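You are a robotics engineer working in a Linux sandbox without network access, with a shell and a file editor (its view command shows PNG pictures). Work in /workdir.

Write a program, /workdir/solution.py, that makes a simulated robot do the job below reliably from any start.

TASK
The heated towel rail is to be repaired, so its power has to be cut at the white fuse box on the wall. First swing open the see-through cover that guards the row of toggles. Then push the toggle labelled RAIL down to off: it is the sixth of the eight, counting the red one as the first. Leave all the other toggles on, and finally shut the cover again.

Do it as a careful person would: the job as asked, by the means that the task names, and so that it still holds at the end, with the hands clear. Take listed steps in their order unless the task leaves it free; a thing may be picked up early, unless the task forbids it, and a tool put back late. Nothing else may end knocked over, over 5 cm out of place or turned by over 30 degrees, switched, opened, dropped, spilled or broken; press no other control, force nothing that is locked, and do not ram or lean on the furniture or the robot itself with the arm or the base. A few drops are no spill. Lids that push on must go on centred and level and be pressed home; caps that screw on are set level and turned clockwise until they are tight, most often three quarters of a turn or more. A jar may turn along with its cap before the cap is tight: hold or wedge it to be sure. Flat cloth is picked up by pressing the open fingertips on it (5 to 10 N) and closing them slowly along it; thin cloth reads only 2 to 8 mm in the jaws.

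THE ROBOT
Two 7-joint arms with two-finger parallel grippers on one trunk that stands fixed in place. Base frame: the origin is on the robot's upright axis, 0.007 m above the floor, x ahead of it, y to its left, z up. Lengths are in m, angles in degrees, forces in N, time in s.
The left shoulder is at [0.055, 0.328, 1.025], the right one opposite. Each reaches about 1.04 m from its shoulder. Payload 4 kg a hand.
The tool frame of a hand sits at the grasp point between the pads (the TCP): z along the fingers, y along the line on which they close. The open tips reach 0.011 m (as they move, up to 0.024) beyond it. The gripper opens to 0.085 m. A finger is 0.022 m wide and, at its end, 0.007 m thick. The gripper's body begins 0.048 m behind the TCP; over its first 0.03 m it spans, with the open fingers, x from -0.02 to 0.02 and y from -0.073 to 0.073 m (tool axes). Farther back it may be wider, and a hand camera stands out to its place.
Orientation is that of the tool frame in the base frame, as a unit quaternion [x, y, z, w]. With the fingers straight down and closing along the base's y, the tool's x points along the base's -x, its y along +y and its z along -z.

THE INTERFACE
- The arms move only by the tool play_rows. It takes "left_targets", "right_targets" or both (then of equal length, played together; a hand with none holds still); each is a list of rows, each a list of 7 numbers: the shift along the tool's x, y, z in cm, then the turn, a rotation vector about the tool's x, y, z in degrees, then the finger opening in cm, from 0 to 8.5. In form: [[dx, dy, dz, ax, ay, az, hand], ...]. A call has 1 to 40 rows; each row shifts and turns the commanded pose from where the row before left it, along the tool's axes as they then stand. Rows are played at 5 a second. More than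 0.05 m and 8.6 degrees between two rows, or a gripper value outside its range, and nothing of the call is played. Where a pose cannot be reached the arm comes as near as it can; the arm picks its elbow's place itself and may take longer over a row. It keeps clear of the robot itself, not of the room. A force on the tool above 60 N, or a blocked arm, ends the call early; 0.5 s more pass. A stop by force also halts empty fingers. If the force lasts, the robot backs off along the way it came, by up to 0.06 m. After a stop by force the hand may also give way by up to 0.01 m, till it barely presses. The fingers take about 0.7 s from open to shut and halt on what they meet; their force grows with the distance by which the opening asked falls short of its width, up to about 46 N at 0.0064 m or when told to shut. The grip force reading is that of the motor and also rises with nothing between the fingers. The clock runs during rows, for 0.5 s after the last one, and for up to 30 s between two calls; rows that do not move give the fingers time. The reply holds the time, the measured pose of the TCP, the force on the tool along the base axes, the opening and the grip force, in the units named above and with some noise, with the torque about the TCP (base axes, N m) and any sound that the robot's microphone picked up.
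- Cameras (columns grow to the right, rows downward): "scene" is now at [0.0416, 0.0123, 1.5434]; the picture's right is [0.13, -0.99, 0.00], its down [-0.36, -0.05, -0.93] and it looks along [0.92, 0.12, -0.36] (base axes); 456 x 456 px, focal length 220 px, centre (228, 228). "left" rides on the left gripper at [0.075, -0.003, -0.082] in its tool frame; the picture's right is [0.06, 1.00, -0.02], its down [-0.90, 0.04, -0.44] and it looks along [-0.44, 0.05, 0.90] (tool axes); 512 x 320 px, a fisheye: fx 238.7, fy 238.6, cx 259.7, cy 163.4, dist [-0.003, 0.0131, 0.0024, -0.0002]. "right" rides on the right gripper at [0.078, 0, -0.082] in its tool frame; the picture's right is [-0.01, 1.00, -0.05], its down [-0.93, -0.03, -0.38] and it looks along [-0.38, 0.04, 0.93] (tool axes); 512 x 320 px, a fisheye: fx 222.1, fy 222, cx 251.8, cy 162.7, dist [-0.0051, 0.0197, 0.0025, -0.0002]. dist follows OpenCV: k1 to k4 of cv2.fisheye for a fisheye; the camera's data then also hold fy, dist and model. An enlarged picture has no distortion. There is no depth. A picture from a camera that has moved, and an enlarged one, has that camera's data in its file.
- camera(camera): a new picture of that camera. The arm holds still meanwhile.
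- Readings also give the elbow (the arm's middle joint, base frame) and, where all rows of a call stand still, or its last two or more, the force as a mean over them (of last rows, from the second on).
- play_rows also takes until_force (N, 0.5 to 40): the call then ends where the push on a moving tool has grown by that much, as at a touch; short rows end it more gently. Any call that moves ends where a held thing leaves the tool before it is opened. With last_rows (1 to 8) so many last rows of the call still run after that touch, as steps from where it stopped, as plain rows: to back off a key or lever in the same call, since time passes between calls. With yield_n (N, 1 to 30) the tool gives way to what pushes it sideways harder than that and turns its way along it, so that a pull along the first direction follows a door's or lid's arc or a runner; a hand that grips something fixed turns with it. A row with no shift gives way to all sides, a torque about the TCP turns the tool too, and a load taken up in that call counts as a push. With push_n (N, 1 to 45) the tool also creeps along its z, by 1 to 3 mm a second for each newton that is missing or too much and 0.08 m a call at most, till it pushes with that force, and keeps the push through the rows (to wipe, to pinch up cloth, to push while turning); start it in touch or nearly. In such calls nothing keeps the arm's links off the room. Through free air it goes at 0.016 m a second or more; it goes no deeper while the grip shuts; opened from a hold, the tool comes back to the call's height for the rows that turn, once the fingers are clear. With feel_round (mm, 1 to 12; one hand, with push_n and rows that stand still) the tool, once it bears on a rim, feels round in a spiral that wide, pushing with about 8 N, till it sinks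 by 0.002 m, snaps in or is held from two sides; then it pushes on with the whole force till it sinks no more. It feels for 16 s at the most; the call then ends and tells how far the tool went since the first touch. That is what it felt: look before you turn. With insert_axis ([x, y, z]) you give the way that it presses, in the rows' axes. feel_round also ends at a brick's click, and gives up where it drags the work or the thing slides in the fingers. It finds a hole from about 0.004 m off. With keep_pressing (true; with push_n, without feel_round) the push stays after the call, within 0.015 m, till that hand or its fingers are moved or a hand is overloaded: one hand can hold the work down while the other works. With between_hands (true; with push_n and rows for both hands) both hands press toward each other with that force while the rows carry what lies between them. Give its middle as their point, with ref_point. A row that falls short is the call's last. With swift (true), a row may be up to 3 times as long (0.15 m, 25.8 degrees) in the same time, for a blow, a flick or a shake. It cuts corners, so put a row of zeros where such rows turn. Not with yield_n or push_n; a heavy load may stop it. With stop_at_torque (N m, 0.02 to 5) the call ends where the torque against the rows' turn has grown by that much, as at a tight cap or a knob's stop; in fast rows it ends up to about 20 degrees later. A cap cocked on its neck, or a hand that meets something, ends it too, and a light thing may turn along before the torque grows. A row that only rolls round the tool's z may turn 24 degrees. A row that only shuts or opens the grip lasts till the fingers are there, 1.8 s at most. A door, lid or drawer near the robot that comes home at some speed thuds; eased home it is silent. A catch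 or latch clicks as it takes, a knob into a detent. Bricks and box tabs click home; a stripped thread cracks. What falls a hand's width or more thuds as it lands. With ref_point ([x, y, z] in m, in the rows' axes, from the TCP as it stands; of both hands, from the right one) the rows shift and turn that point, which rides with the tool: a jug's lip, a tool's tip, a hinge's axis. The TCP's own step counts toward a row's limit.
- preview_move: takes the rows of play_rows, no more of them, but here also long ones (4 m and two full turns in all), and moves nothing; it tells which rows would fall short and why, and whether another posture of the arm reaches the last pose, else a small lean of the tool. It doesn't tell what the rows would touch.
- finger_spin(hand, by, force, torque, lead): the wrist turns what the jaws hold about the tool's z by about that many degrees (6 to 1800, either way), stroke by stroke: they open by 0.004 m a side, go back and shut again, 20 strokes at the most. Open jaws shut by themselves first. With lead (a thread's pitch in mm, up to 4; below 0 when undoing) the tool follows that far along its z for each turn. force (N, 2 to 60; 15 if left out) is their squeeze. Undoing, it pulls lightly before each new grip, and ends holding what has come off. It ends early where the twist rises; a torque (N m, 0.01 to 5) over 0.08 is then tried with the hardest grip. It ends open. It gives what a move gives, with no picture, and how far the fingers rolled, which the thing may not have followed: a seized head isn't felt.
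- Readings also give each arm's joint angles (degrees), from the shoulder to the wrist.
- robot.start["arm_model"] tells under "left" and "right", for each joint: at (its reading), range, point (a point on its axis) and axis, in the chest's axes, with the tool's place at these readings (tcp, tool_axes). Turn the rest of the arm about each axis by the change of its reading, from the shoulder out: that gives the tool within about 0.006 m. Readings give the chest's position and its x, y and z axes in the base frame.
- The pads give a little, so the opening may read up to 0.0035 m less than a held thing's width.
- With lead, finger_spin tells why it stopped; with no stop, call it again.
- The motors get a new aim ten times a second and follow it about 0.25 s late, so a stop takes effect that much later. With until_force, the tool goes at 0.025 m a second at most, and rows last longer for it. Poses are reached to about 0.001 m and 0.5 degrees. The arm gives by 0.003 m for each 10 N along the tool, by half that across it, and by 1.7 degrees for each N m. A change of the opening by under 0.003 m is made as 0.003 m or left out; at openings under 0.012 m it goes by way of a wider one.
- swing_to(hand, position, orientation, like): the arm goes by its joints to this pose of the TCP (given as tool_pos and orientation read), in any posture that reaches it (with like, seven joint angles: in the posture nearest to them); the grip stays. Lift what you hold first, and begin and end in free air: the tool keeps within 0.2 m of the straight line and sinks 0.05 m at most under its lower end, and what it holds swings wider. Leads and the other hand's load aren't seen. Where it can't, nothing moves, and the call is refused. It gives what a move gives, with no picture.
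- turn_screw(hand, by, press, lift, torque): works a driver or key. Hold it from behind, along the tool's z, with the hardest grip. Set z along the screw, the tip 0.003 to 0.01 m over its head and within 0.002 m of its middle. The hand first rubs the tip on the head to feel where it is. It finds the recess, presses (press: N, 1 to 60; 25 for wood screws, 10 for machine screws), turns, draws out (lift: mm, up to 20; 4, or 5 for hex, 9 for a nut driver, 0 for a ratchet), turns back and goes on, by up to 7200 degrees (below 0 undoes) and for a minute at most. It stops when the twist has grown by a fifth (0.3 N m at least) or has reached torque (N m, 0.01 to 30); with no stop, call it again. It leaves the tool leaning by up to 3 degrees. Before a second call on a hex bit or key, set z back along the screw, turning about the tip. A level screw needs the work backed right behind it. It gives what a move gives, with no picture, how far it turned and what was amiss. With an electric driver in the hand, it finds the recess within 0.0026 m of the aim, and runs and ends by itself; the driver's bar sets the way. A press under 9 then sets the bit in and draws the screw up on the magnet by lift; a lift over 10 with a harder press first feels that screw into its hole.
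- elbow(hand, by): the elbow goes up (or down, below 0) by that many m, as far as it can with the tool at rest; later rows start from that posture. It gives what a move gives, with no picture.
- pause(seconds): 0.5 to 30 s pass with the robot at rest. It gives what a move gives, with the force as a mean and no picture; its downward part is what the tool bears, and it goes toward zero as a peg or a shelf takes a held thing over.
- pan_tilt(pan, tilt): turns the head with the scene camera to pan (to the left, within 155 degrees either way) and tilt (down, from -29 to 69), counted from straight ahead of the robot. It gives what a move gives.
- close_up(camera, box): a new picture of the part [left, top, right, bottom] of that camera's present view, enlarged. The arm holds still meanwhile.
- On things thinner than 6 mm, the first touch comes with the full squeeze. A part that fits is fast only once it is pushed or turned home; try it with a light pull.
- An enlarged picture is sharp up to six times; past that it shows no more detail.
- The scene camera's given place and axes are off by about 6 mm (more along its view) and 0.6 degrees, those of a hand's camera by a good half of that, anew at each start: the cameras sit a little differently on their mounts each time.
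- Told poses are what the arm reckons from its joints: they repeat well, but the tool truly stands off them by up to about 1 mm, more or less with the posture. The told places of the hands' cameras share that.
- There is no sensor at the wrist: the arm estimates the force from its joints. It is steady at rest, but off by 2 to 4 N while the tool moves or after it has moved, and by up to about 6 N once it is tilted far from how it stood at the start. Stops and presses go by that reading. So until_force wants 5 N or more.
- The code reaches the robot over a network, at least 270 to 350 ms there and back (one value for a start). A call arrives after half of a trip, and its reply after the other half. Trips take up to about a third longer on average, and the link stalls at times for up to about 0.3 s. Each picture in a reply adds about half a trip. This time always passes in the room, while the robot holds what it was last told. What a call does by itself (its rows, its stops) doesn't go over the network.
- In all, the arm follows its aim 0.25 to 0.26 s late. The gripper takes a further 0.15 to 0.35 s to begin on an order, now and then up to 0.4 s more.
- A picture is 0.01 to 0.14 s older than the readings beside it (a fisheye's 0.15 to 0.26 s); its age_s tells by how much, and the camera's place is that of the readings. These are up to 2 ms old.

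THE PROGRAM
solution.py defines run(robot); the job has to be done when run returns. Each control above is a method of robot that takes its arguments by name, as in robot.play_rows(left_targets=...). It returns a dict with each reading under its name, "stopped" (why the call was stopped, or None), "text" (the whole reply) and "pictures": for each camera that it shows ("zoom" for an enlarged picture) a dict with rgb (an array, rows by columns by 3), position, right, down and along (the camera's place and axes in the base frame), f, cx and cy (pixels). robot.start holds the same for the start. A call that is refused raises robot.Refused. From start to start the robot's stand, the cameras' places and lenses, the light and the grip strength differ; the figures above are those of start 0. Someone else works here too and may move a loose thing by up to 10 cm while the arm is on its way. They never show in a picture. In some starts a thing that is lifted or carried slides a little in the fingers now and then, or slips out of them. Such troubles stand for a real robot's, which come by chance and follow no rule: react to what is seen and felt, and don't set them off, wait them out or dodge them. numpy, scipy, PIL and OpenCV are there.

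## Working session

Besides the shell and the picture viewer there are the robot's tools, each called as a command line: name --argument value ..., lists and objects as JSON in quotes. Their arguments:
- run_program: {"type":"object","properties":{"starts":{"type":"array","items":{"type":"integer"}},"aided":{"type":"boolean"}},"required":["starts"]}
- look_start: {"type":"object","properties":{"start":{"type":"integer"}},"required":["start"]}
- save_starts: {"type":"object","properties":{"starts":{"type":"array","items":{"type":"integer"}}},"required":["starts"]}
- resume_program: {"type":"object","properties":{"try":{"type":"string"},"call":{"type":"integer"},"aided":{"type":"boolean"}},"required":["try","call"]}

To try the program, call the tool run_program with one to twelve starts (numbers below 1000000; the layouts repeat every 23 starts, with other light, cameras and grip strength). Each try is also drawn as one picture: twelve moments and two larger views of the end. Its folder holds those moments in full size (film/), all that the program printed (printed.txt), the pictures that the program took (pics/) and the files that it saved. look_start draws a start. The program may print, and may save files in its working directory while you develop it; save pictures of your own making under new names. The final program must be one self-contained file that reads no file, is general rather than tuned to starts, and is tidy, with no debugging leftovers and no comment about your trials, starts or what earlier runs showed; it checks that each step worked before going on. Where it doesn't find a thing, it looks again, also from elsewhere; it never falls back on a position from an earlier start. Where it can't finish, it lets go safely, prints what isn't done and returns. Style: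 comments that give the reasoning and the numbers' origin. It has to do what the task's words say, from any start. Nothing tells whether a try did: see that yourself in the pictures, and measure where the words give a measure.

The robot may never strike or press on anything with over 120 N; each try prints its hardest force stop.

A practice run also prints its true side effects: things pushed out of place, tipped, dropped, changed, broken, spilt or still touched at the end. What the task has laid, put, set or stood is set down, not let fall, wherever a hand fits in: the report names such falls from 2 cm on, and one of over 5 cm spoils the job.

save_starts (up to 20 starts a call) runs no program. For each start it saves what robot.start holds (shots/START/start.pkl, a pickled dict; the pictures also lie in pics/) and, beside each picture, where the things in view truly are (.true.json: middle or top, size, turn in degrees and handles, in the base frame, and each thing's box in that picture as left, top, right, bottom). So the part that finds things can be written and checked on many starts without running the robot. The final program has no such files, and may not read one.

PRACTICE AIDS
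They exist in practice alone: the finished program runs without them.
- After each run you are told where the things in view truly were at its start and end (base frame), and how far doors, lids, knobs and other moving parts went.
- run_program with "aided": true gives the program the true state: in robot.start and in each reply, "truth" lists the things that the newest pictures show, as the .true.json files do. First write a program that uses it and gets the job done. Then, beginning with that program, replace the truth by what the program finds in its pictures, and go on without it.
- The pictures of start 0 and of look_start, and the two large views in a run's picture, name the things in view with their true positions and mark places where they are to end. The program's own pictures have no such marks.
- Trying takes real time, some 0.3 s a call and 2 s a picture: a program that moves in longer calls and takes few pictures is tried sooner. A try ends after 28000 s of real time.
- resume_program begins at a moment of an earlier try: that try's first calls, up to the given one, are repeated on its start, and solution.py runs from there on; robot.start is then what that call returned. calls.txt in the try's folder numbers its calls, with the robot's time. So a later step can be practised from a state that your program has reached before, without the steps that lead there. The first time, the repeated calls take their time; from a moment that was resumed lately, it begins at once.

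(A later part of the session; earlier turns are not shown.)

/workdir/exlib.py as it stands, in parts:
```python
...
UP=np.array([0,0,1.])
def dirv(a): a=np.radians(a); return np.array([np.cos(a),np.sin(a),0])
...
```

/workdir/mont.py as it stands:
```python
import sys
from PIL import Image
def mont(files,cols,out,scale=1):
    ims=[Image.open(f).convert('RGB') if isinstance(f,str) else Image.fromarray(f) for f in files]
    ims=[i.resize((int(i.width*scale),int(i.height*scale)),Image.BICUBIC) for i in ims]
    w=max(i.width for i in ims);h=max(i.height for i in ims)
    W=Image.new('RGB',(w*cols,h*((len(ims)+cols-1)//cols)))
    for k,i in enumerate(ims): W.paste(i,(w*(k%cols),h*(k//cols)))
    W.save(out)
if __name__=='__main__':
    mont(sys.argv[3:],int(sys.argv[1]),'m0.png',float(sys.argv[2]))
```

```bash
cd /workdir; grep " left t" runs/005_start6/printed.txt | sed -e 's/"left joints[^"]*"//' -e 's/ el \[[^]]*\]//' -e 's/ q \[[^]]*\]//' -e 's/ M \[[^]]*\]//' -e 's/left t //'| cut -c1-260; python3 mont.py 4 0.75 $(ls runs/005_start6/pics/*zoom.png)
```

```text
roll 5.0 [0.3731, 0.3352, 1.1299] F [0.6, -0.3, -0.3] w 0.0652 None [0.0] []
 11.5 [0.6325, -0.0236, 1.39] F [-1.5, 4.5, -3.0] w 0.0652 None [0.0] []
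 14.1 [0.7056, -0.0518, 1.3926] F [-1.3, 3.8, -4.0] w 0.0652 None [0.0] []
grip 18.3 [0.7055, -0.0525, 1.392] F [1.5, 3.6, -7.5] w 0.0384 None [0.0, 0.0135] []
1.0 20.9 [0.7023, -0.0496, 1.3918] F [3.6, 3.4, -3.7] w 0.0384 None [0.6, 0.0135] []
2.0 22.8 [0.6945, -0.0434, 1.392] F [3.9, 4.8, -6.9] w 0.0384 None [2.1, 0.0135] []
4.0 25.0 [0.6853, -0.0344, 1.3921] F [2.5, 6.1, -3.0] w 0.0384 None [4.0, 0.0135] []
30 28.4 [0.5895, 0.1123, 1.3919] F [2.5, 4.0, -1.7] w 0.0384 None [29.8, 0.0135] []
60 32.6 [0.5713, 0.3182, 1.3922] F [-13.5, 3.4, -2.6] w 0.0384 None [60.2, 0.0135] []
85 36.9 [0.6404, 0.4777, 1.3924] F [-11.2, 2.2, -2.1] w 0.0384 None [85.5, 0.0135] []
grip 40.2 [0.6453, 0.4781, 1.3927] F [-0.8, 2.6, -1.7] w 0.0652 None [85.8, 0.0135] []
 41.8 [0.5915, 0.4985, 1.3916] F [1.3, 3.5, -0.5] w 0.0652 None [85.6, 0.0135] []
 48.1 [0.7514, 0.0567, 1.399] F [-1.2, 4.3, -2.2] w 0.0 None [85.6, 0.0135] []
 51.8 [0.7892, 0.0258, 1.4024] F [-1.7, 2.3, -0.8] w 0.0 None [85.6, 0.0135] []
touch 55.5 [0.7986, 0.02, 1.4025] F [-3.1, 5.1, -2.1] w 0.0 stopped in row 14 (left hand): the force on the tool changed by as much as was asked; the commanded pose now lies on the row's line, as far along as the tool got [85.6, 0.0135] [, "stopped in row 14 (
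 56.7 [0.7939, 0.0215, 1.4018] F [-1.1, 4.9, -3.3] w 0.0 None [85.6, 0.0135] []
0.016 60.4 [0.7937, 0.0232, 1.398] F [-2.9, 4.1, 0.9] w 0.0 None [85.6, 0.0135] []
0.014 61.8 [0.7937, 0.0232, 1.3979] F [-2.7, 3.6, 2.3] w 0.0 None [85.6, 0.0135] []
0.012 63.6 [0.7936, 0.0233, 1.3977] F [-3.1, 4.1, 5.7] w 0.0 None [85.6, 0.0135] []
0.010 66.0 [0.7936, 0.0231, 1.3973] F [-1.3, 4.0, 10.4] w 0.0 None [85.6, 0.0134] []
0.008 68.4 [0.7935, 0.0232, 1.3956] F [0.4, 2.7, 15.0] w 0.0 None [85.6, 0.0118] []
0.006 71.0 [0.7937, 0.0233, 1.3893] F [-3.2, 4.5, 14.6] w 0.0 None [85.6, 0.0056] []
0.004 72.7 [0.7935, 0.0233, 1.3859] F [-3.9, 4.6, 15.5] w 0.0 None [85.6, 0.0017] []
0.002 74.1 [0.7936, 0.0234, 1.3838] F [-6.7, 6.1, 16.6] w 0.0 None [85.6, -0.0] []
0.000 75.7 [0.7935, 0.0234, 1.3838] F [-7.0, 6.8, 17.5] w 0.0 None [85.6, -0.0] []
-0.002 77.5 [0.7935, 0.0234, 1.3837] F [-6.2, 6.6, 21.4] w 0.0 None [85.6, -0.0] []
-0.004 80.4 [0.7934, 0.0235, 1.3838] F [-3.8, 2.0, -0.4] w 0.0 stopped in row 7 (left hand): the arm was blocked (hand on something outside); the commanded pose is now the measured one [85.6, -0.0] [, 'stops so far: 1', 'stopped in row 7 (left hand): the arm w
 84.4 [0.7531, 0.0554, 1.4023] F [-0.2, 3.2, -0.6] w 0.0 None [85.6, -0.0] [, 'stops so far: 1']
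 90.5 [0.5905, 0.4979, 1.3908] F [-1.8, 3.1, -1.9] w 0.0652 None [85.6, -0.0] [, 'stops so far: 1']
 92.7 [0.649, 0.4774, 1.3928] F [-2.3, 4.0, -3.1] w 0.0652 None [85.6, -0.0] [, 'stops so far: 1']
grip 94.9 [0.6485, 0.4776, 1.3925] F [-1.5, 4.3, -3.5] w 0.0384 None [85.6, -0.0] [, 'stops so far: 1']
60 98.1 [0.5793, 0.3194, 1.3923] F [-0.1, 5.4, -1.3] w 0.0384 None [60.2, -0.0] [, 'stops so far: 1']
30 101.3 [0.5943, 0.1228, 1.3921] F [13.6, 8.9, -1.9] w 0.0384 None [31.0, -0.0] [, 'stops so far: 1']
4 104.8 [0.6884, -0.0247, 1.3922] F [14.8, 20.6, 2.6] w 0.0384 None [4.9, -0.0] [, 'stops so far: 1']
2 106.8 [0.6997, -0.0361, 1.3922] F [1.0, 4.7, -0.1] w 0.0384 stopped in row 3 (left hand): the arm was blocked (hand on something outside); the commanded pose is now the measured one [2.5, -0.0] [, 'stops so far: 2', 'stopped in row 3 (left hand): the arm was
1 108.2 [0.7055, -0.0411, 1.3924] F [4.6, 9.0, 3.0] w 0.0384 None [1.3, -0.0] [, 'stops so far: 2']
0 109.6 [0.7117, -0.0463, 1.3923] F [8.1, 16.3, 0.7] w 0.0384 None [0.0, -0.0] [, 'heard: click', 'stops so far: 2']
-0.5 111.2 [0.7114, -0.0463, 1.3922] F [8.7, 27.3, 0.4] w 0.0384 None [-0.0, -0.0] [, 'stops so far: 2']
-1 113.1 [0.7115, -0.0477, 1.3923] F [-0.8, 8.1, 1.9] w 0.0384 stopped in row 3 (left hand): the arm was blocked (hand on something outside); the commanded pose is now the measured one [0.0, -0.0] [, 'stops so far: 3', 'stopped in row 3 (left hand): the arm wa
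grip 116.2 [0.7115, -0.0478, 1.3922] F [-2.2, 2.3, -0.6] w 0.0647 None [0.0, -0.0] [, 'stops so far: 3']
 118.2 [0.6187, -0.0185, 1.391] F [-0.8, 1.5, -3.8] w 0.0647 None [0.0, -0.0] [, 'stops so far: 3']
```

View /workdir/m0.png

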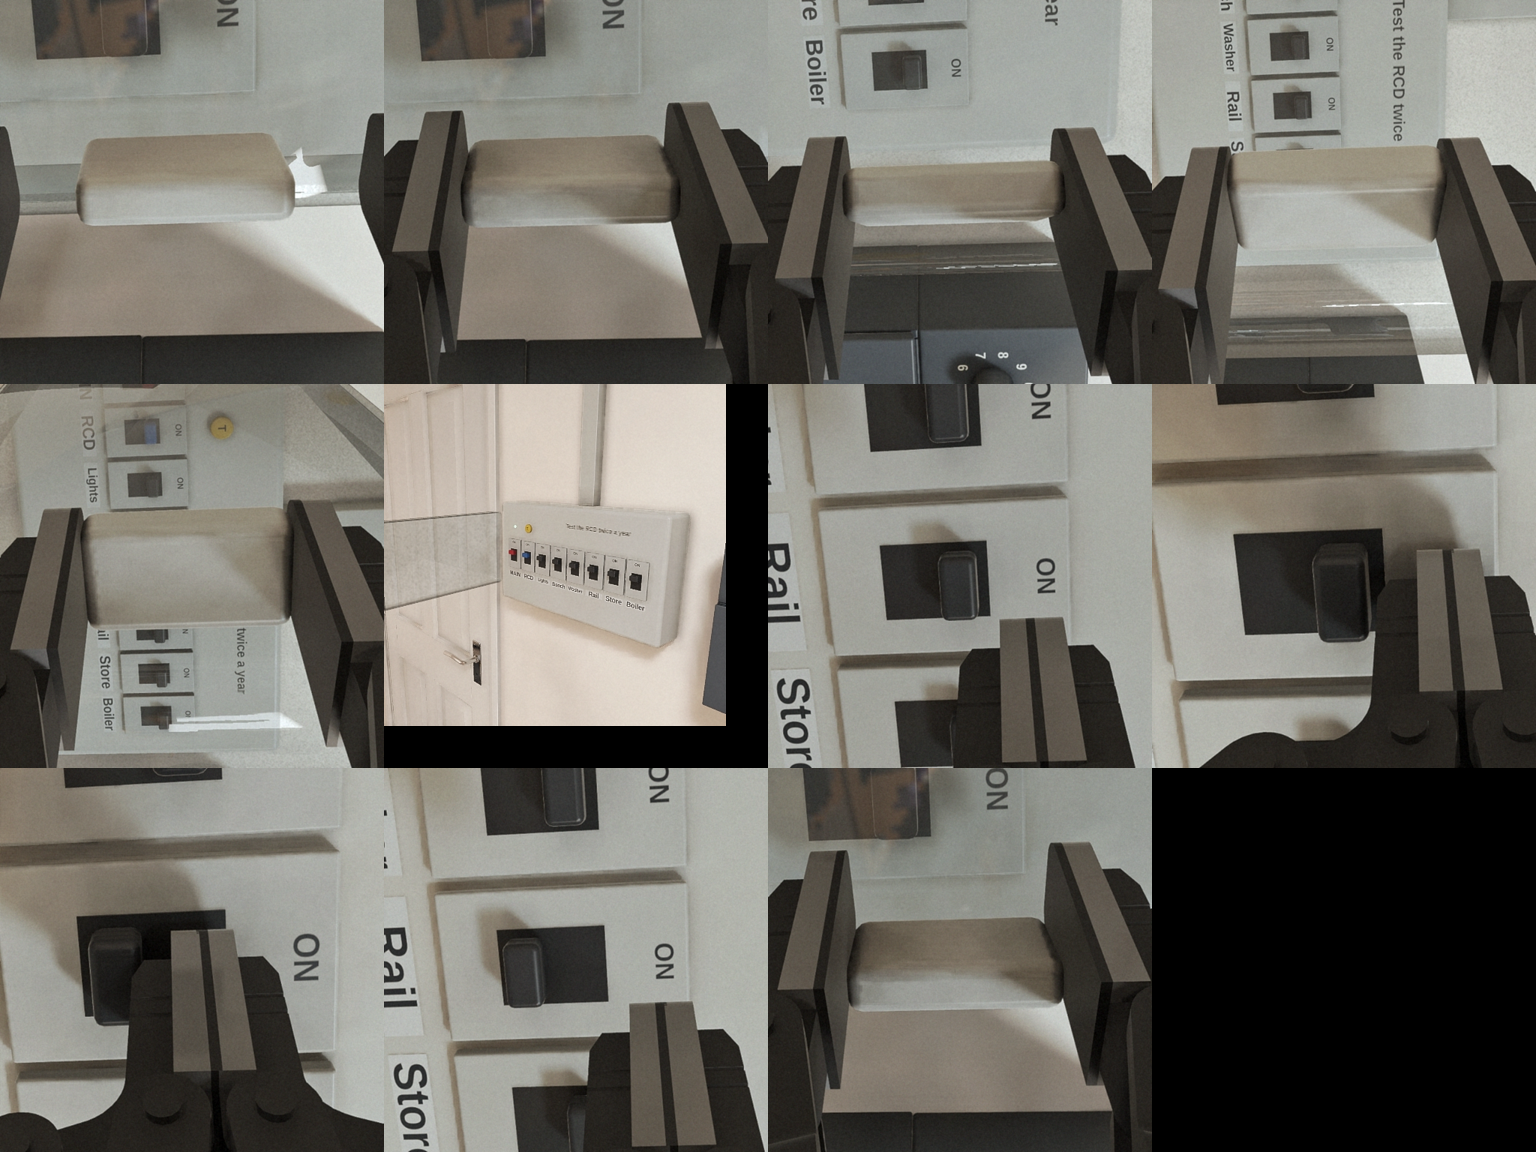

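```bash
cd /workdir; sed -n 28,36p runs/005_start6/calls.txt; cat exlib.py > solution.py; cat >> solution.py <<'E'
def run(robot):
    R0=Rot.from_quat(robot.start['left_orientation']); p0=np.array(robot.start['left_tool_pos']); f0=np.array(robot.start['left_force'])
    def mv(dy,n,**kw):
        r=robot.play_rows(left_targets=[[0,dy/10/n,0,0,0,0,0]]*n,**kw)
        print(dy,n,kw,'t',r['clock'],'dp',(R0.inv().apply(r['left_tool_pos']-p0)*1000).round(1),'rot',(R0.inv()*Rot.from_quat(r['left_orientation'])).as_rotvec(degrees=True).round(1),'F',R0.inv().apply(r['left_force']-f0).round(1),[x['now'] for x in r['truth'] if 'rail' in x['name']],(r['stopped'] or '')[:60])
    mv(-8,8); mv(0,3); mv(0,10); mv(-4,4); mv(0,3); mv(-8,8); mv(0,3); mv(-2,2); mv(-2,2); mv(2,2); mv(6,2); mv(4,2); mv(-16,16); mv(0,3); mv(8,2); mv(-16,16,until_force=35); mv(0,3); mv(8,2)
E
```

```text
28 51.8 s play_rows
29 55.5 s play_rows
30 56.7 s play_rows
31 57.1 s camera
32 57.6 s close_up
33 60.4 s play_rows
34 61.8 s play_rows
35 63.6 s play_rows
36 66.0 s play_rows
```

resume_program --try "005_start6" --call 30 --aided true

```text
start 6: the program ran to its end; ended at 91 s after 18 calls; force stops 0; side effects: fuses rail is still touched; picture: runs/006_start6/film.png
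truly, at the start (base frame, m): fuse box cover middle [0.846, 0.073, 1.392], turned to 0.0 degrees (shut 0.0, open 110.0); key safe door middle [0.584, -0.246, 1.295], turned to 0.0 degrees (shut 0.0, open 110.0); key safe right wheel middle [0.54, -0.295, 1.419], turned to 0.0 degrees (shut 0.0, open 324.0); key safe middle wheel middle [0.582, -0.242, 1.419], turned to 0.0 degrees (shut 0.0, open 324.0); key safe left wheel middle [0.624, -0.189, 1.419], turned to 0.0 degrees (shut 0.0, open 324.0)
truly, at the end (base frame, m): fuse box cover middle [0.799, 0.354, 1.392], turned to 85.6 degrees (shut 0.0, open 110.0); key safe left wheel middle [0.624, -0.189, 1.419], turned to 0.0 degrees (shut 0.0, open 324.0); key safe door middle [0.584, -0.246, 1.295], turned to 0.0 degrees (shut 0.0, open 110.0); key safe right wheel middle [0.54, -0.295, 1.419], turned to 0.0 degrees (shut 0.0, open 324.0); key safe middle wheel middle [0.582, -0.242, 1.419], turned to 0.0 degrees (shut 0.0, open 324.0)
truly, parts that move: fuse box cover turns from 0 (shut) to 110 (open) degrees: 0 at the start, 0 to 85.9 on the way, 85.6 at the end; key safe door turns from 0 (shut) to 110 (open) degrees: 0 at the start, 0 to 0 on the way, 0 at the end; key safe right wheel turns from 0 (shut) to 324 (open) degrees: 0 at the start, 0 to 0 on the way, 0 at the end; key safe middle wheel turns from 0 (shut) to 324 (open) degrees: 0 at the start, 0 to 0 on the way, 0 at the end; key safe left wheel turns from 0 (shut) to 324 (open) degrees: 0 at the start, 0 to 0 on the way, 0 at the end
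-8 8 {} t 59.2 dp [-0.2 -3.8 -0.9] rot [-0.2 -0.   0.3] F [-3.8  5.2  0.4] [] 
0 3 {} t 60.6 dp [-0.2 -3.8 -0.9] rot [-0.2 -0.   0.3] F [-3.8  5.1  0.3] [] 
0 10 {} t 63.7 dp [-0.1 -3.9 -1. ] rot [-0.2 -0.   0.3] F [-3.8  5.   0.2] [] 
-4 4 {} t 65.3 dp [ 0.3 -4.5 -2. ] rot [-0.6 -0.1  0.3] F [-4.   8.7  1.8] [] 
0 3 {} t 66.8 dp [ 0.3 -4.5 -2. ] rot [-0.6 -0.1  0.3] F [-4.   8.8  1.6] [] 
-8 8 {} t 69.2 dp [ 0.4 -5.2 -2.8] rot [-1.3  0.2  0.3] F [-3.5 14.7  2.7] [] 
0 3 {} t 70.6 dp [ 0.4 -5.3 -2.8] rot [-1.3  0.2  0.3] F [-3.5 14.7  2.6] [] 
-2 2 {} t 71.9 dp [  0.7 -11.4  -3.6] rot [-0.9  0.1  0.3] F [-2.9 12.4 -1.2] [] 
-2 2 {} t 73.2 dp [  0.7 -11.5  -3.6] rot [-1.1  0.   0.3] F [-3.8 13.4 -2.2] [] 
2 2 {} t 74.4 dp [  0.7 -11.5  -3.6] rot [-0.9  0.1  0.3] F [-2.9 12.3 -1.1] [] 
6 2 {} t 75.8 dp [  0.8 -11.   -3.4] rot [-0.3 -0.   0.4] F [-3.   6.8 -3.6] [] 
4 2 {} t 77.0 dp [  0.7 -10.9  -3.3] rot [ 0.1 -0.1  0.4] F [-3.4  3.8 -5.6] [] 
-16 16 {} t 81.1 dp [  0.7 -11.9  -3.5] rot [-1.5  0.1  0.4] F [-3.1 16.4  1.9] [] 
0 3 {} t 82.5 dp [  0.8 -11.7  -3.3] rot [-1.5  0.1  0.4] F [-3.1 16.4  1.9] [] 
8 2 {} t 83.8 dp [  0.8 -11.4  -3.2] rot [-0.7  0.1  0.4] F [-3.1 10.3 -1.8] [] 
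-16 16 {'until_force': 35} t 87.9 dp [  0.9 -14.7  -3.6] rot [-2.1  0.3  0.3] F [-2.2 21.   4.4] [] 
0 3 {} t 89.5 dp [  0.9 -14.8  -3.6] rot [-2.1  0.3  0.3] F [-2.2 21.   4.4] [] 
8 2 {} t 90.8 dp [  0.9 -14.4  -3.5] rot [-1.3  0.3  0.4] F [-2.7 13.8 -0.6] []
```

```bash
cd /workdir; cat exlib.py > solution.py; cat >> solution.py <<'E'
def run(robot):
    robot.play_rows(left_targets=[[0,0,-3,0,0,0,0],[0,-2,0,0,0,0,2.4]]+[[0,0,0,0,0,0,2.4]]*4)
    r=robot.play_rows(left_targets=[[0,0,.52,0,0,0,2.4]]*6)
    robot.close_up(camera='left',box=[200,170,320,290])
    R0=Rot.from_quat(r['left_orientation']); p0=np.array(r['left_tool_pos']); f0=np.array(r['left_force'])
    def mv(dy,n,**kw):
        try: r=robot.play_rows(left_targets=[[0,dy/10/n,0,0,0,0,2.4]]*n,**kw)
        except robot.Refused as e: print(e); return
        print(dy,n,kw,'t',r['clock'],'dp',(R0.inv().apply(r['left_tool_pos']-p0)*1000).round(1),'rot',(R0.inv()*Rot.from_quat(r['left_orientation'])).as_rotvec(degrees=True).round(1),'F',R0.inv().apply(r['left_force']-f0).round(1),r['left_grip_width'],[x['now'] for x in r['truth'] if 'rail' in x['name']],[l for l in r['text'].split('\n') if not l.startswith(('left_','right_','clock','chest','head','left joints'))])
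    ax=[0,-1,0]
    mv(0,10,push_n=10,insert_axis=ax); mv(0,3)
    mv(0,15,push_n=22,insert_axis=ax); mv(0,3)
    robot.close_up(camera='left',box=[200,170,320,290])
    mv(0,20,push_n=32,insert_axis=ax); mv(0,3)
    mv(0,20,push_n=42,insert_axis=ax); mv(0,3)
    robot.close_up(camera='left',box=[200,170,320,290])
    mv(6,2); mv(-60,15); mv(0,3)
    robot.close_up(camera='left',box=[200,170,320,290])
E
```

```text
(no output)
```

resume_program --try "005_start6" --call 30 --aided true

```text
start 6: the program ran to its end; ended at 94 s after 17 calls; force stops 0; side effects: fuses rail is still touched; picture: runs/007_start6/film.png
truly, at the start (base frame, m): fuse box cover middle [0.846, 0.073, 1.392], turned to 0.0 degrees (shut 0.0, open 110.0); key safe door middle [0.584, -0.246, 1.295], turned to 0.0 degrees (shut 0.0, open 110.0); key safe right wheel middle [0.54, -0.295, 1.419], turned to 0.0 degrees (shut 0.0, open 324.0); key safe middle wheel middle [0.582, -0.242, 1.419], turned to 0.0 degrees (shut 0.0, open 324.0); key safe left wheel middle [0.624, -0.189, 1.419], turned to 0.0 degrees (shut 0.0, open 324.0)
truly, at the end (base frame, m): fuse box cover middle [0.799, 0.354, 1.392], turned to 85.6 degrees (shut 0.0, open 110.0); towel rail breaker middle [0.815, 0.014, 1.368], slid to -0.0 (shut 0.0, open 0.014); store sockets breaker middle [0.786, -0.022, 1.381], slid to 0.0135 (shut 0.0, open 0.014); laundry breaker middle [0.844, 0.051, 1.381], slid to 0.0135 (shut 0.0, open 0.014); boiler breaker middle [0.757, -0.058, 1.381], slid to 0.0135 (shut 0.0, open 0.014); bench sockets breaker middle [0.872, 0.087, 1.381], slid to 0.0135 (shut 0.0, open 0.014); lights breaker middle [0.901, 0.123, 1.381], slid to 0.0135 (shut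 0.0, open 0.014); rcd switch middle [0.93, 0.16, 1.381], slid to 0.0135 (shut 0.0, open 0.014); rcd test button middle [0.936, 0.155, 1.44], slid to -0.0 (shut 0.0, open 0.003); key safe left wheel middle [0.624, -0.189, 1.419], turned to 0.0 degrees (shut 0.0, open 324.0); key safe door middle [0.584, -0.246, 1.295], turned to 0.0 degrees (shut 0.0, open 110.0); key safe right wheel middle [0.54, -0.295, 1.419], turned to 0.0 degrees (shut 0.0, open 324.0); key safe middle wheel middle [0.582, -0.242, 1.419], turned to 0.0 degrees (shut 0.0, open 324.0)
truly, parts that move: fuse box cover turns from 0 (shut) to 110 (open) degrees: 0 at the start, 0 to 85.6 on the way, 85.6 at the end; key safe door turns from 0 (shut) to 110 (open) degrees: 0 at the start, 0 to 0 on the way, 0 at the end; key safe right wheel turns from 0 (shut) to 324 (open) degrees: 0 at the start, 0 to 0 on the way, 0 at the end; key safe middle wheel turns from 0 (shut) to 324 (open) degrees: 0 at the start, 0 to 0 on the way, 0 at the end; key safe left wheel turns from 0 (shut) to 324 (open) degrees: 0 at the start, 0 to 0 on the way, 0 at the end; towel rail breaker slides from 0 (shut) to 14 (open) mm: 13.5 at the start, -0 to 13.5 on the way, -0 at the end; laundry breaker slides from 0 (shut) to 14 (open) mm: 13.5 at the start, 13.5 to 13.5 on the way, 13.5 at the end; bench sockets breaker slides from 0 (shut) to 14 (open) mm: 13.5 at the start, 13.5 to 13.5 on the way, 13.5 at the end
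0 10 {'push_n': 10, 'insert_axis': [0, -1, 0]} t 64.4 dp [-0.1 -8.1 -0.9] rot [-1.2  0.2 -0. ] F [-0.8 13.   4.7] 0.0244 [0.0133] []
0 3 {} t 65.8 dp [-0.1 -8.1 -0.9] rot [-1.2  0.2 -0. ] F [-0.9 13.   4.6] 0.0244 [0.0133] []
0 15 {'push_n': 22, 'insert_axis': [0, -1, 0]} t 69.6 dp [ -0.1 -22.3  -0.9] rot [-2.7  0.4  0.1] F [-1.2 24.6  9.4] 0.0252 [-0.0] []
0 3 {} t 71.1 dp [ -0.1 -22.3  -0.9] rot [-2.7  0.4  0.1] F [-1.1 24.7  9.3] 0.0252 [-0.0] []
0 20 {'push_n': 32, 'insert_axis': [0, -1, 0]} t 77.0 dp [ -0.1 -21.7  -0.7] rot [-4.   0.5  0.2] F [-2.6  2.4 -0.6] 0.0241 [-0.0] ['stops so far: 1', 'stopped in row 20 (left hand): the arm was blocked (hand on something outside); the commanded pose is now the measured one']
0 3 {} t 78.4 dp [ -0.1 -21.8  -0.7] rot [-3.8  0.5  0.1] F [-2.6  2.9 -0.1] 0.0241 [-0.0] ['stops so far: 1']
0 20 {'push_n': 42, 'insert_axis': [0, -1, 0]} t 83.7 dp [ -0.2 -22.8   1. ] rot [-8.4  1.3  0.2] F [-1.4  4.7 -0.9] 0.0241 [-0.0] ['stops so far: 2', 'stopped in row 20 (left hand): the arm was blocked (hand on something outside); the commanded pose is now the measured one']
0 3 {} t 85.2 dp [ -0.2 -22.7   1. ] rot [-8.2  1.3  0.3] F [-1.4  4.6 -0.4] 0.0241 [-0.0] ['stops so far: 2']
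6 2 {} t 87.0 dp [ -0.  -19.1  -0.1] rot [-8.1  1.2  0.3] F [-1.9  1.3 -0.6] 0.0241 [-0.0] ['stops so far: 2']
-60 15 {} t 91.4 dp [ -0.5 -24.1   0.2] rot [-12.9   1.8   0.1] F [-1.6  3.8 -0.9] 0.0241 [-0.0] ['stops so far: 3', 'stopped in row 15 (left hand): the arm was blocked (hand on something outside); the commanded pose is now the measured one']
0 3 {} t 92.8 dp [ -0.4 -24.1   0.3] rot [-12.9   1.8   0.2] F [-1.6  3.9 -1. ] 0.0241 [-0.0] ['stops so far: 3']
```

```bash
cd /workdir; cat > cal.py <<'E'
from exlib import *
import cv2, sys
from scipy.ndimage import map_coordinates, gaussian_filter
from scipy.optimize import least_squares
from scipy.spatial import ConvexHull
from mont import mont
names=['u0','pitch','n','sw','st','sb','fu0','fu1','fn0','fn1','fh','bu','bz','bn','br','gapn','tn','tz','th','tw']
M0=np.array([43,48,-24,11,-3,-33,400,410,2,22,20,91,50,-20,10,-24,-7,-11,5,9.])
SIG=np.array([.3,.02,3,2,2,2,3,3,3,3,2,1,1,3,2,2,4,.3,2,2])
def pj(p,X):
    d=X-p['position']; z=d@p['along']; return np.stack([p['cx']+p['f']*(d@p['right'])/z-.5,p['cy']+p['f']*(d@p['down'])/z-.5],-1)
def W(T,X):
    P,s,yaw=T; X=np.asarray(X)*s/1000; return P+X[...,:1]*dirv(yaw-90)-X[...,1:2]*dirv(yaw)+X[...,2:]*UP
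def L(T,X):
    P,s,yaw=T; d=(X-P)/s*1000; return np.array([d@dirv(yaw-90),-d@dirv(yaw),d[2]])
def fix(p,c):
    A=np.c_[p['right'],p['down'],p['along']]; B=A@Rot.from_rotvec(c[3:],degrees=True).as_matrix()
    return dict(p,position=p['position']+A@c[:3]/1000,right=B[:,0],down=B[:,1],along=B[:,2])
def sil(lo,hi,eye,r,lo0,hi0):
    # silhouette samples of a rounded box
    X=[];D=[]
    for ax in range(3):
        a,b=[k for k in range(3) if k!=ax]
        for sa in (0,1):
            for sb in (0,1):
                fa=(eye[a]>hi0[a]-r) if sa else (eye[a]<lo0[a]+r); fb=(eye[b]>hi0[b]-r) if sb else (eye[b]<lo0[b]+r)
                if fa!=fb:
                    for t in np.linspace(.15,.85,int(max(2,(hi0[ax]-lo0[ax])/5))):
                        x=np.zeros(3);x[ax]=lo[ax]+r+t*(hi[ax]-lo[ax]-2*r);x[a]=hi[a]-r if sa else lo[a]+r;x[b]=hi[b]-r if sb else lo[b]+r
                        d=np.cross(np.eye(3)[ax],x-eye);d/=np.linalg.norm(d)
                        if d@(x-(lo+hi)/2)<0:d=-d
                        X.append(x+r*d);D.append(d)
    return np.array(X),np.array(D)
def samples(M,eye,th):
    m=dict(zip(names,M));m0=dict(zip(names,M0));X=[];D=[];K=[]
    for i in range(8):
        u=m['u0']+i*m['pitch']
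        for t in (-7,0,7):
            X+=[[u+t,m['n'],m['sb']]];D+=[[0,0,-1]];K+=['sb']
            if eye[2]>-10: X+=[[u+t,m['n'],m['st']]];D+=[[0,0,1]];K+=['st']
        for z in (-30,-27,-24):
            for sg in (-1,1): X+=[[u+sg*m['sw'],m['n'],z]];D+=[[sg,0,0]];K+=['sw']
        for sg in (-1,1):
            if sg*(u-eye[0])>.35*eye[1]+10:
                x,d=sil(np.array([u-m['tw'],-40,m['tz']-m['th']]),np.array([u+m['tw'],m['tn'],m['tz']+m['th']]),eye,2,np.array([43+48*i-9,-40,-16]),np.array([43+48*i+9,-7,-6]))
                k=x[:,1]>m['tn']-2.1
                X+=list(x[k&(abs(d[:,2])<.01)&(d[:,0]*sg>0)]);D+=list(d[k&(abs(d[:,2])<.01)&(d[:,0]*sg>0)]);K+=['tg']*(len(X)-len(K))
    if th==0:
        x,d=sil(np.array([m['fu0'],m['fn0'],-m['fh']]),np.array([m['fu1'],m['fn1'],m['fh']]),eye,3,np.array([400,2,-20]),np.array([410,22,20]))
        X+=list(x);D+=list(-d);K+=['fin']*len(x)
    return np.array(X,float),np.array(D,float),np.array(K)
def measure(p,T,X,D,rng):
    a=pj(p,W(T,X));b=pj(p,W(T,X+D)); 
    tang=np.where(abs(D[:,2:])<.01,[[0,0,1.]],np.where(abs(D[:,:1])<.01,[[1.,0,0]],[[0,1.,0]]))
    t=pj(p,W(T,X+tang))-a;t/=np.linalg.norm(t,axis=1)[:,None]; n=np.c_[-t[:,1],t[:,0]];k=((b-a)*n).sum(1);n*=np.sign(k)[:,None];k=abs(k)
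    s=np.linspace(-1,1,81)[None]*np.maximum(k*rng,1.5)[:,None]
    g=0
    for o in (-1,0,1):
        for sg in (-1,1):
            q=a[:,None]+n[:,None]*(s[...,None]+sg*.7)+t[:,None]*o
            g=g+sg*map_coordinates(p['g'],[q[...,1],q[...,0]],order=3,prefilter=False,mode='nearest')/3
    j=g.argmax(1);i=np.arange(len(j));H,Wd=p['g'].shape
    ok=(g[i,j]>5)&(j>0)&(j<80)&(a>4).all(1)&(a<[Wd-4,H-4]).all(1)
    return a+n*s[i,j][:,None],n,ok,k
if __name__=='__main__':
    sets=[]
    for f in sys.argv[1:]:
        pics,(P,R,yaw,now)=pickle.load(open(f+'/pics.pkl','rb'))
        V=[dict(p,cam=c,g=gaussian_filter(p['rgb'].mean(2),.5)) for c,k,p,_ in pics if k=='zoom']
        sets.append((V,(P,R/.4055,yaw),now))
    nm=len(M0)
    sig=np.r_[SIG,np.tile(np.r_[.4,.4,.3,.001,.1,6,6,9,.6,.6,.6,3.5,3.5,5,.35,.35,.35],len(sets))]
    x=np.zeros(len(sig))
    def unp(x,i):
        y=(x*sig)[nm+17*i:nm+17*i+17];P,s,yaw=sets[i][1]
        return (P+y[:3]/1000,s+y[3],yaw+y[4]),{'scene':y[5:11],'left':y[11:]}
    for rng in (9,5,3,2,2):
        obs=[]
        for i,(V,_,now) in enumerate(sets):
            T,C=unp(x,i)
            for p in V:
                q=fix(p,C[p['cam']]);eye=L(T,q['position']);Mx=M0+(x*sig)[:nm];X,D,K=samples(Mx,eye,now)
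                J=np.stack([(samples(Mx+.001*np.eye(nm)[k],eye,now)[0]-X)/.001 for k in range(nm)],-1)
                e,n,ok,k=measure(q,T,X,D,rng); obs.append((i,p,X[ok],J[ok],Mx,e[ok],n[ok],K[ok]))
        def res(x,split=False):
            r=[]
            for i,p,X,J,Mx,e,n,K in obs:
                T,C=unp(x,i); r.append(((pj(fix(p,C[p['cam']]),W(T,X+J@(M0+(x*sig)[:nm]-Mx)))-e)*n).sum(1))
            if split: return r
            r=np.concatenate(r)/.7
            return np.r_[np.sign(r)*np.sqrt(np.log1p(r*r)),x]
        x=least_squares(res,x,max_nfev=25).x
    print({k:round(float(v),2) for k,v in zip(names,M0+(x*sig)[:nm])})
    for i in range(len(sets)): print((x*sig)[nm+17*i:nm+17*i+17].round(2))
    print([(len(r),round(float(np.median(abs(r))),2)) for r in res(x,True)])
    ims=[]
    for i,p,X,J,Mx,e,n,K in obs:
        T,C=unp(x,i);im=cv2.resize(p['rgb'],None,fx=2,fy=2,interpolation=cv2.INTER_CUBIC)
        for a in pj(fix(p,C[p['cam']]),W(T,X)): cv2.circle(im,tuple(int(round(v*2+.5)) for v in a),1,(0,255,0),-1)
        B=np.array([[u,n,z] for u in (0,420) for n in (-27,2) for z in (-83,83)])
        b=pj(fix(p,C[p['cam']]),W(T,B))
        for j in range(8): cv2.circle(im,tuple(int(round(v*2+.5)) for v in b[j]),2,(255,0,0),-1)
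        ims.append(im)
    mont([ims[k] for k in (0,2,6,13)],2,'m0.png',.8)
E
time python3 cal.py runs/004_start1 runs/004_start6
```

```text
{'u0': 43.29, 'pitch': 48.01, 'n': -20.44, 'sw': 11.01, 'st': -2.76, 'sb': -32.73, 'fu0': 401.13, 'fu1': 411.1, 'fn0': 1.85, 'fn1': 25.61, 'fh': 20.2, 'bu': 91.0, 'bz': 50.0, 'bn': -20.0, 'br': 10.0, 'gapn': -24.0, 'tn': -10.09, 'tz': -11.0, 'th': 5.0, 'tw': 9.04}
[ -0.11  -0.18   1.2    0.     0.05  -0.44   3.06 -12.31  -0.15  -0.08  -0.41   4.35   0.61  -3.27   0.08  -0.3   -0.29]
[-0.34 -0.19  0.47  0.    0.   -5.88 -1.2   0.21  0.37  0.33 -0.16  1.65  0.87  0.12  0.04 -0.09  0.11]
[(134, 0.11), (92, 0.19), (50, 0.1), (96, 0.11), (52, 0.2), (107, 0.19), (67, 0.31), (86, 0.11), (29, 0.2), (69, 0.27), (28, 0.26), (135, 0.1), (89, 0.11), (42, 0.14), (89, 0.16), (34, 0.19), (98, 0.19), (53, 0.17), (77, 0.08), (19, 0.06), (67, 0.08), (20, 0.31)]
real	0m13.064s
user	0m15.709s
sys	0m0.268s
```

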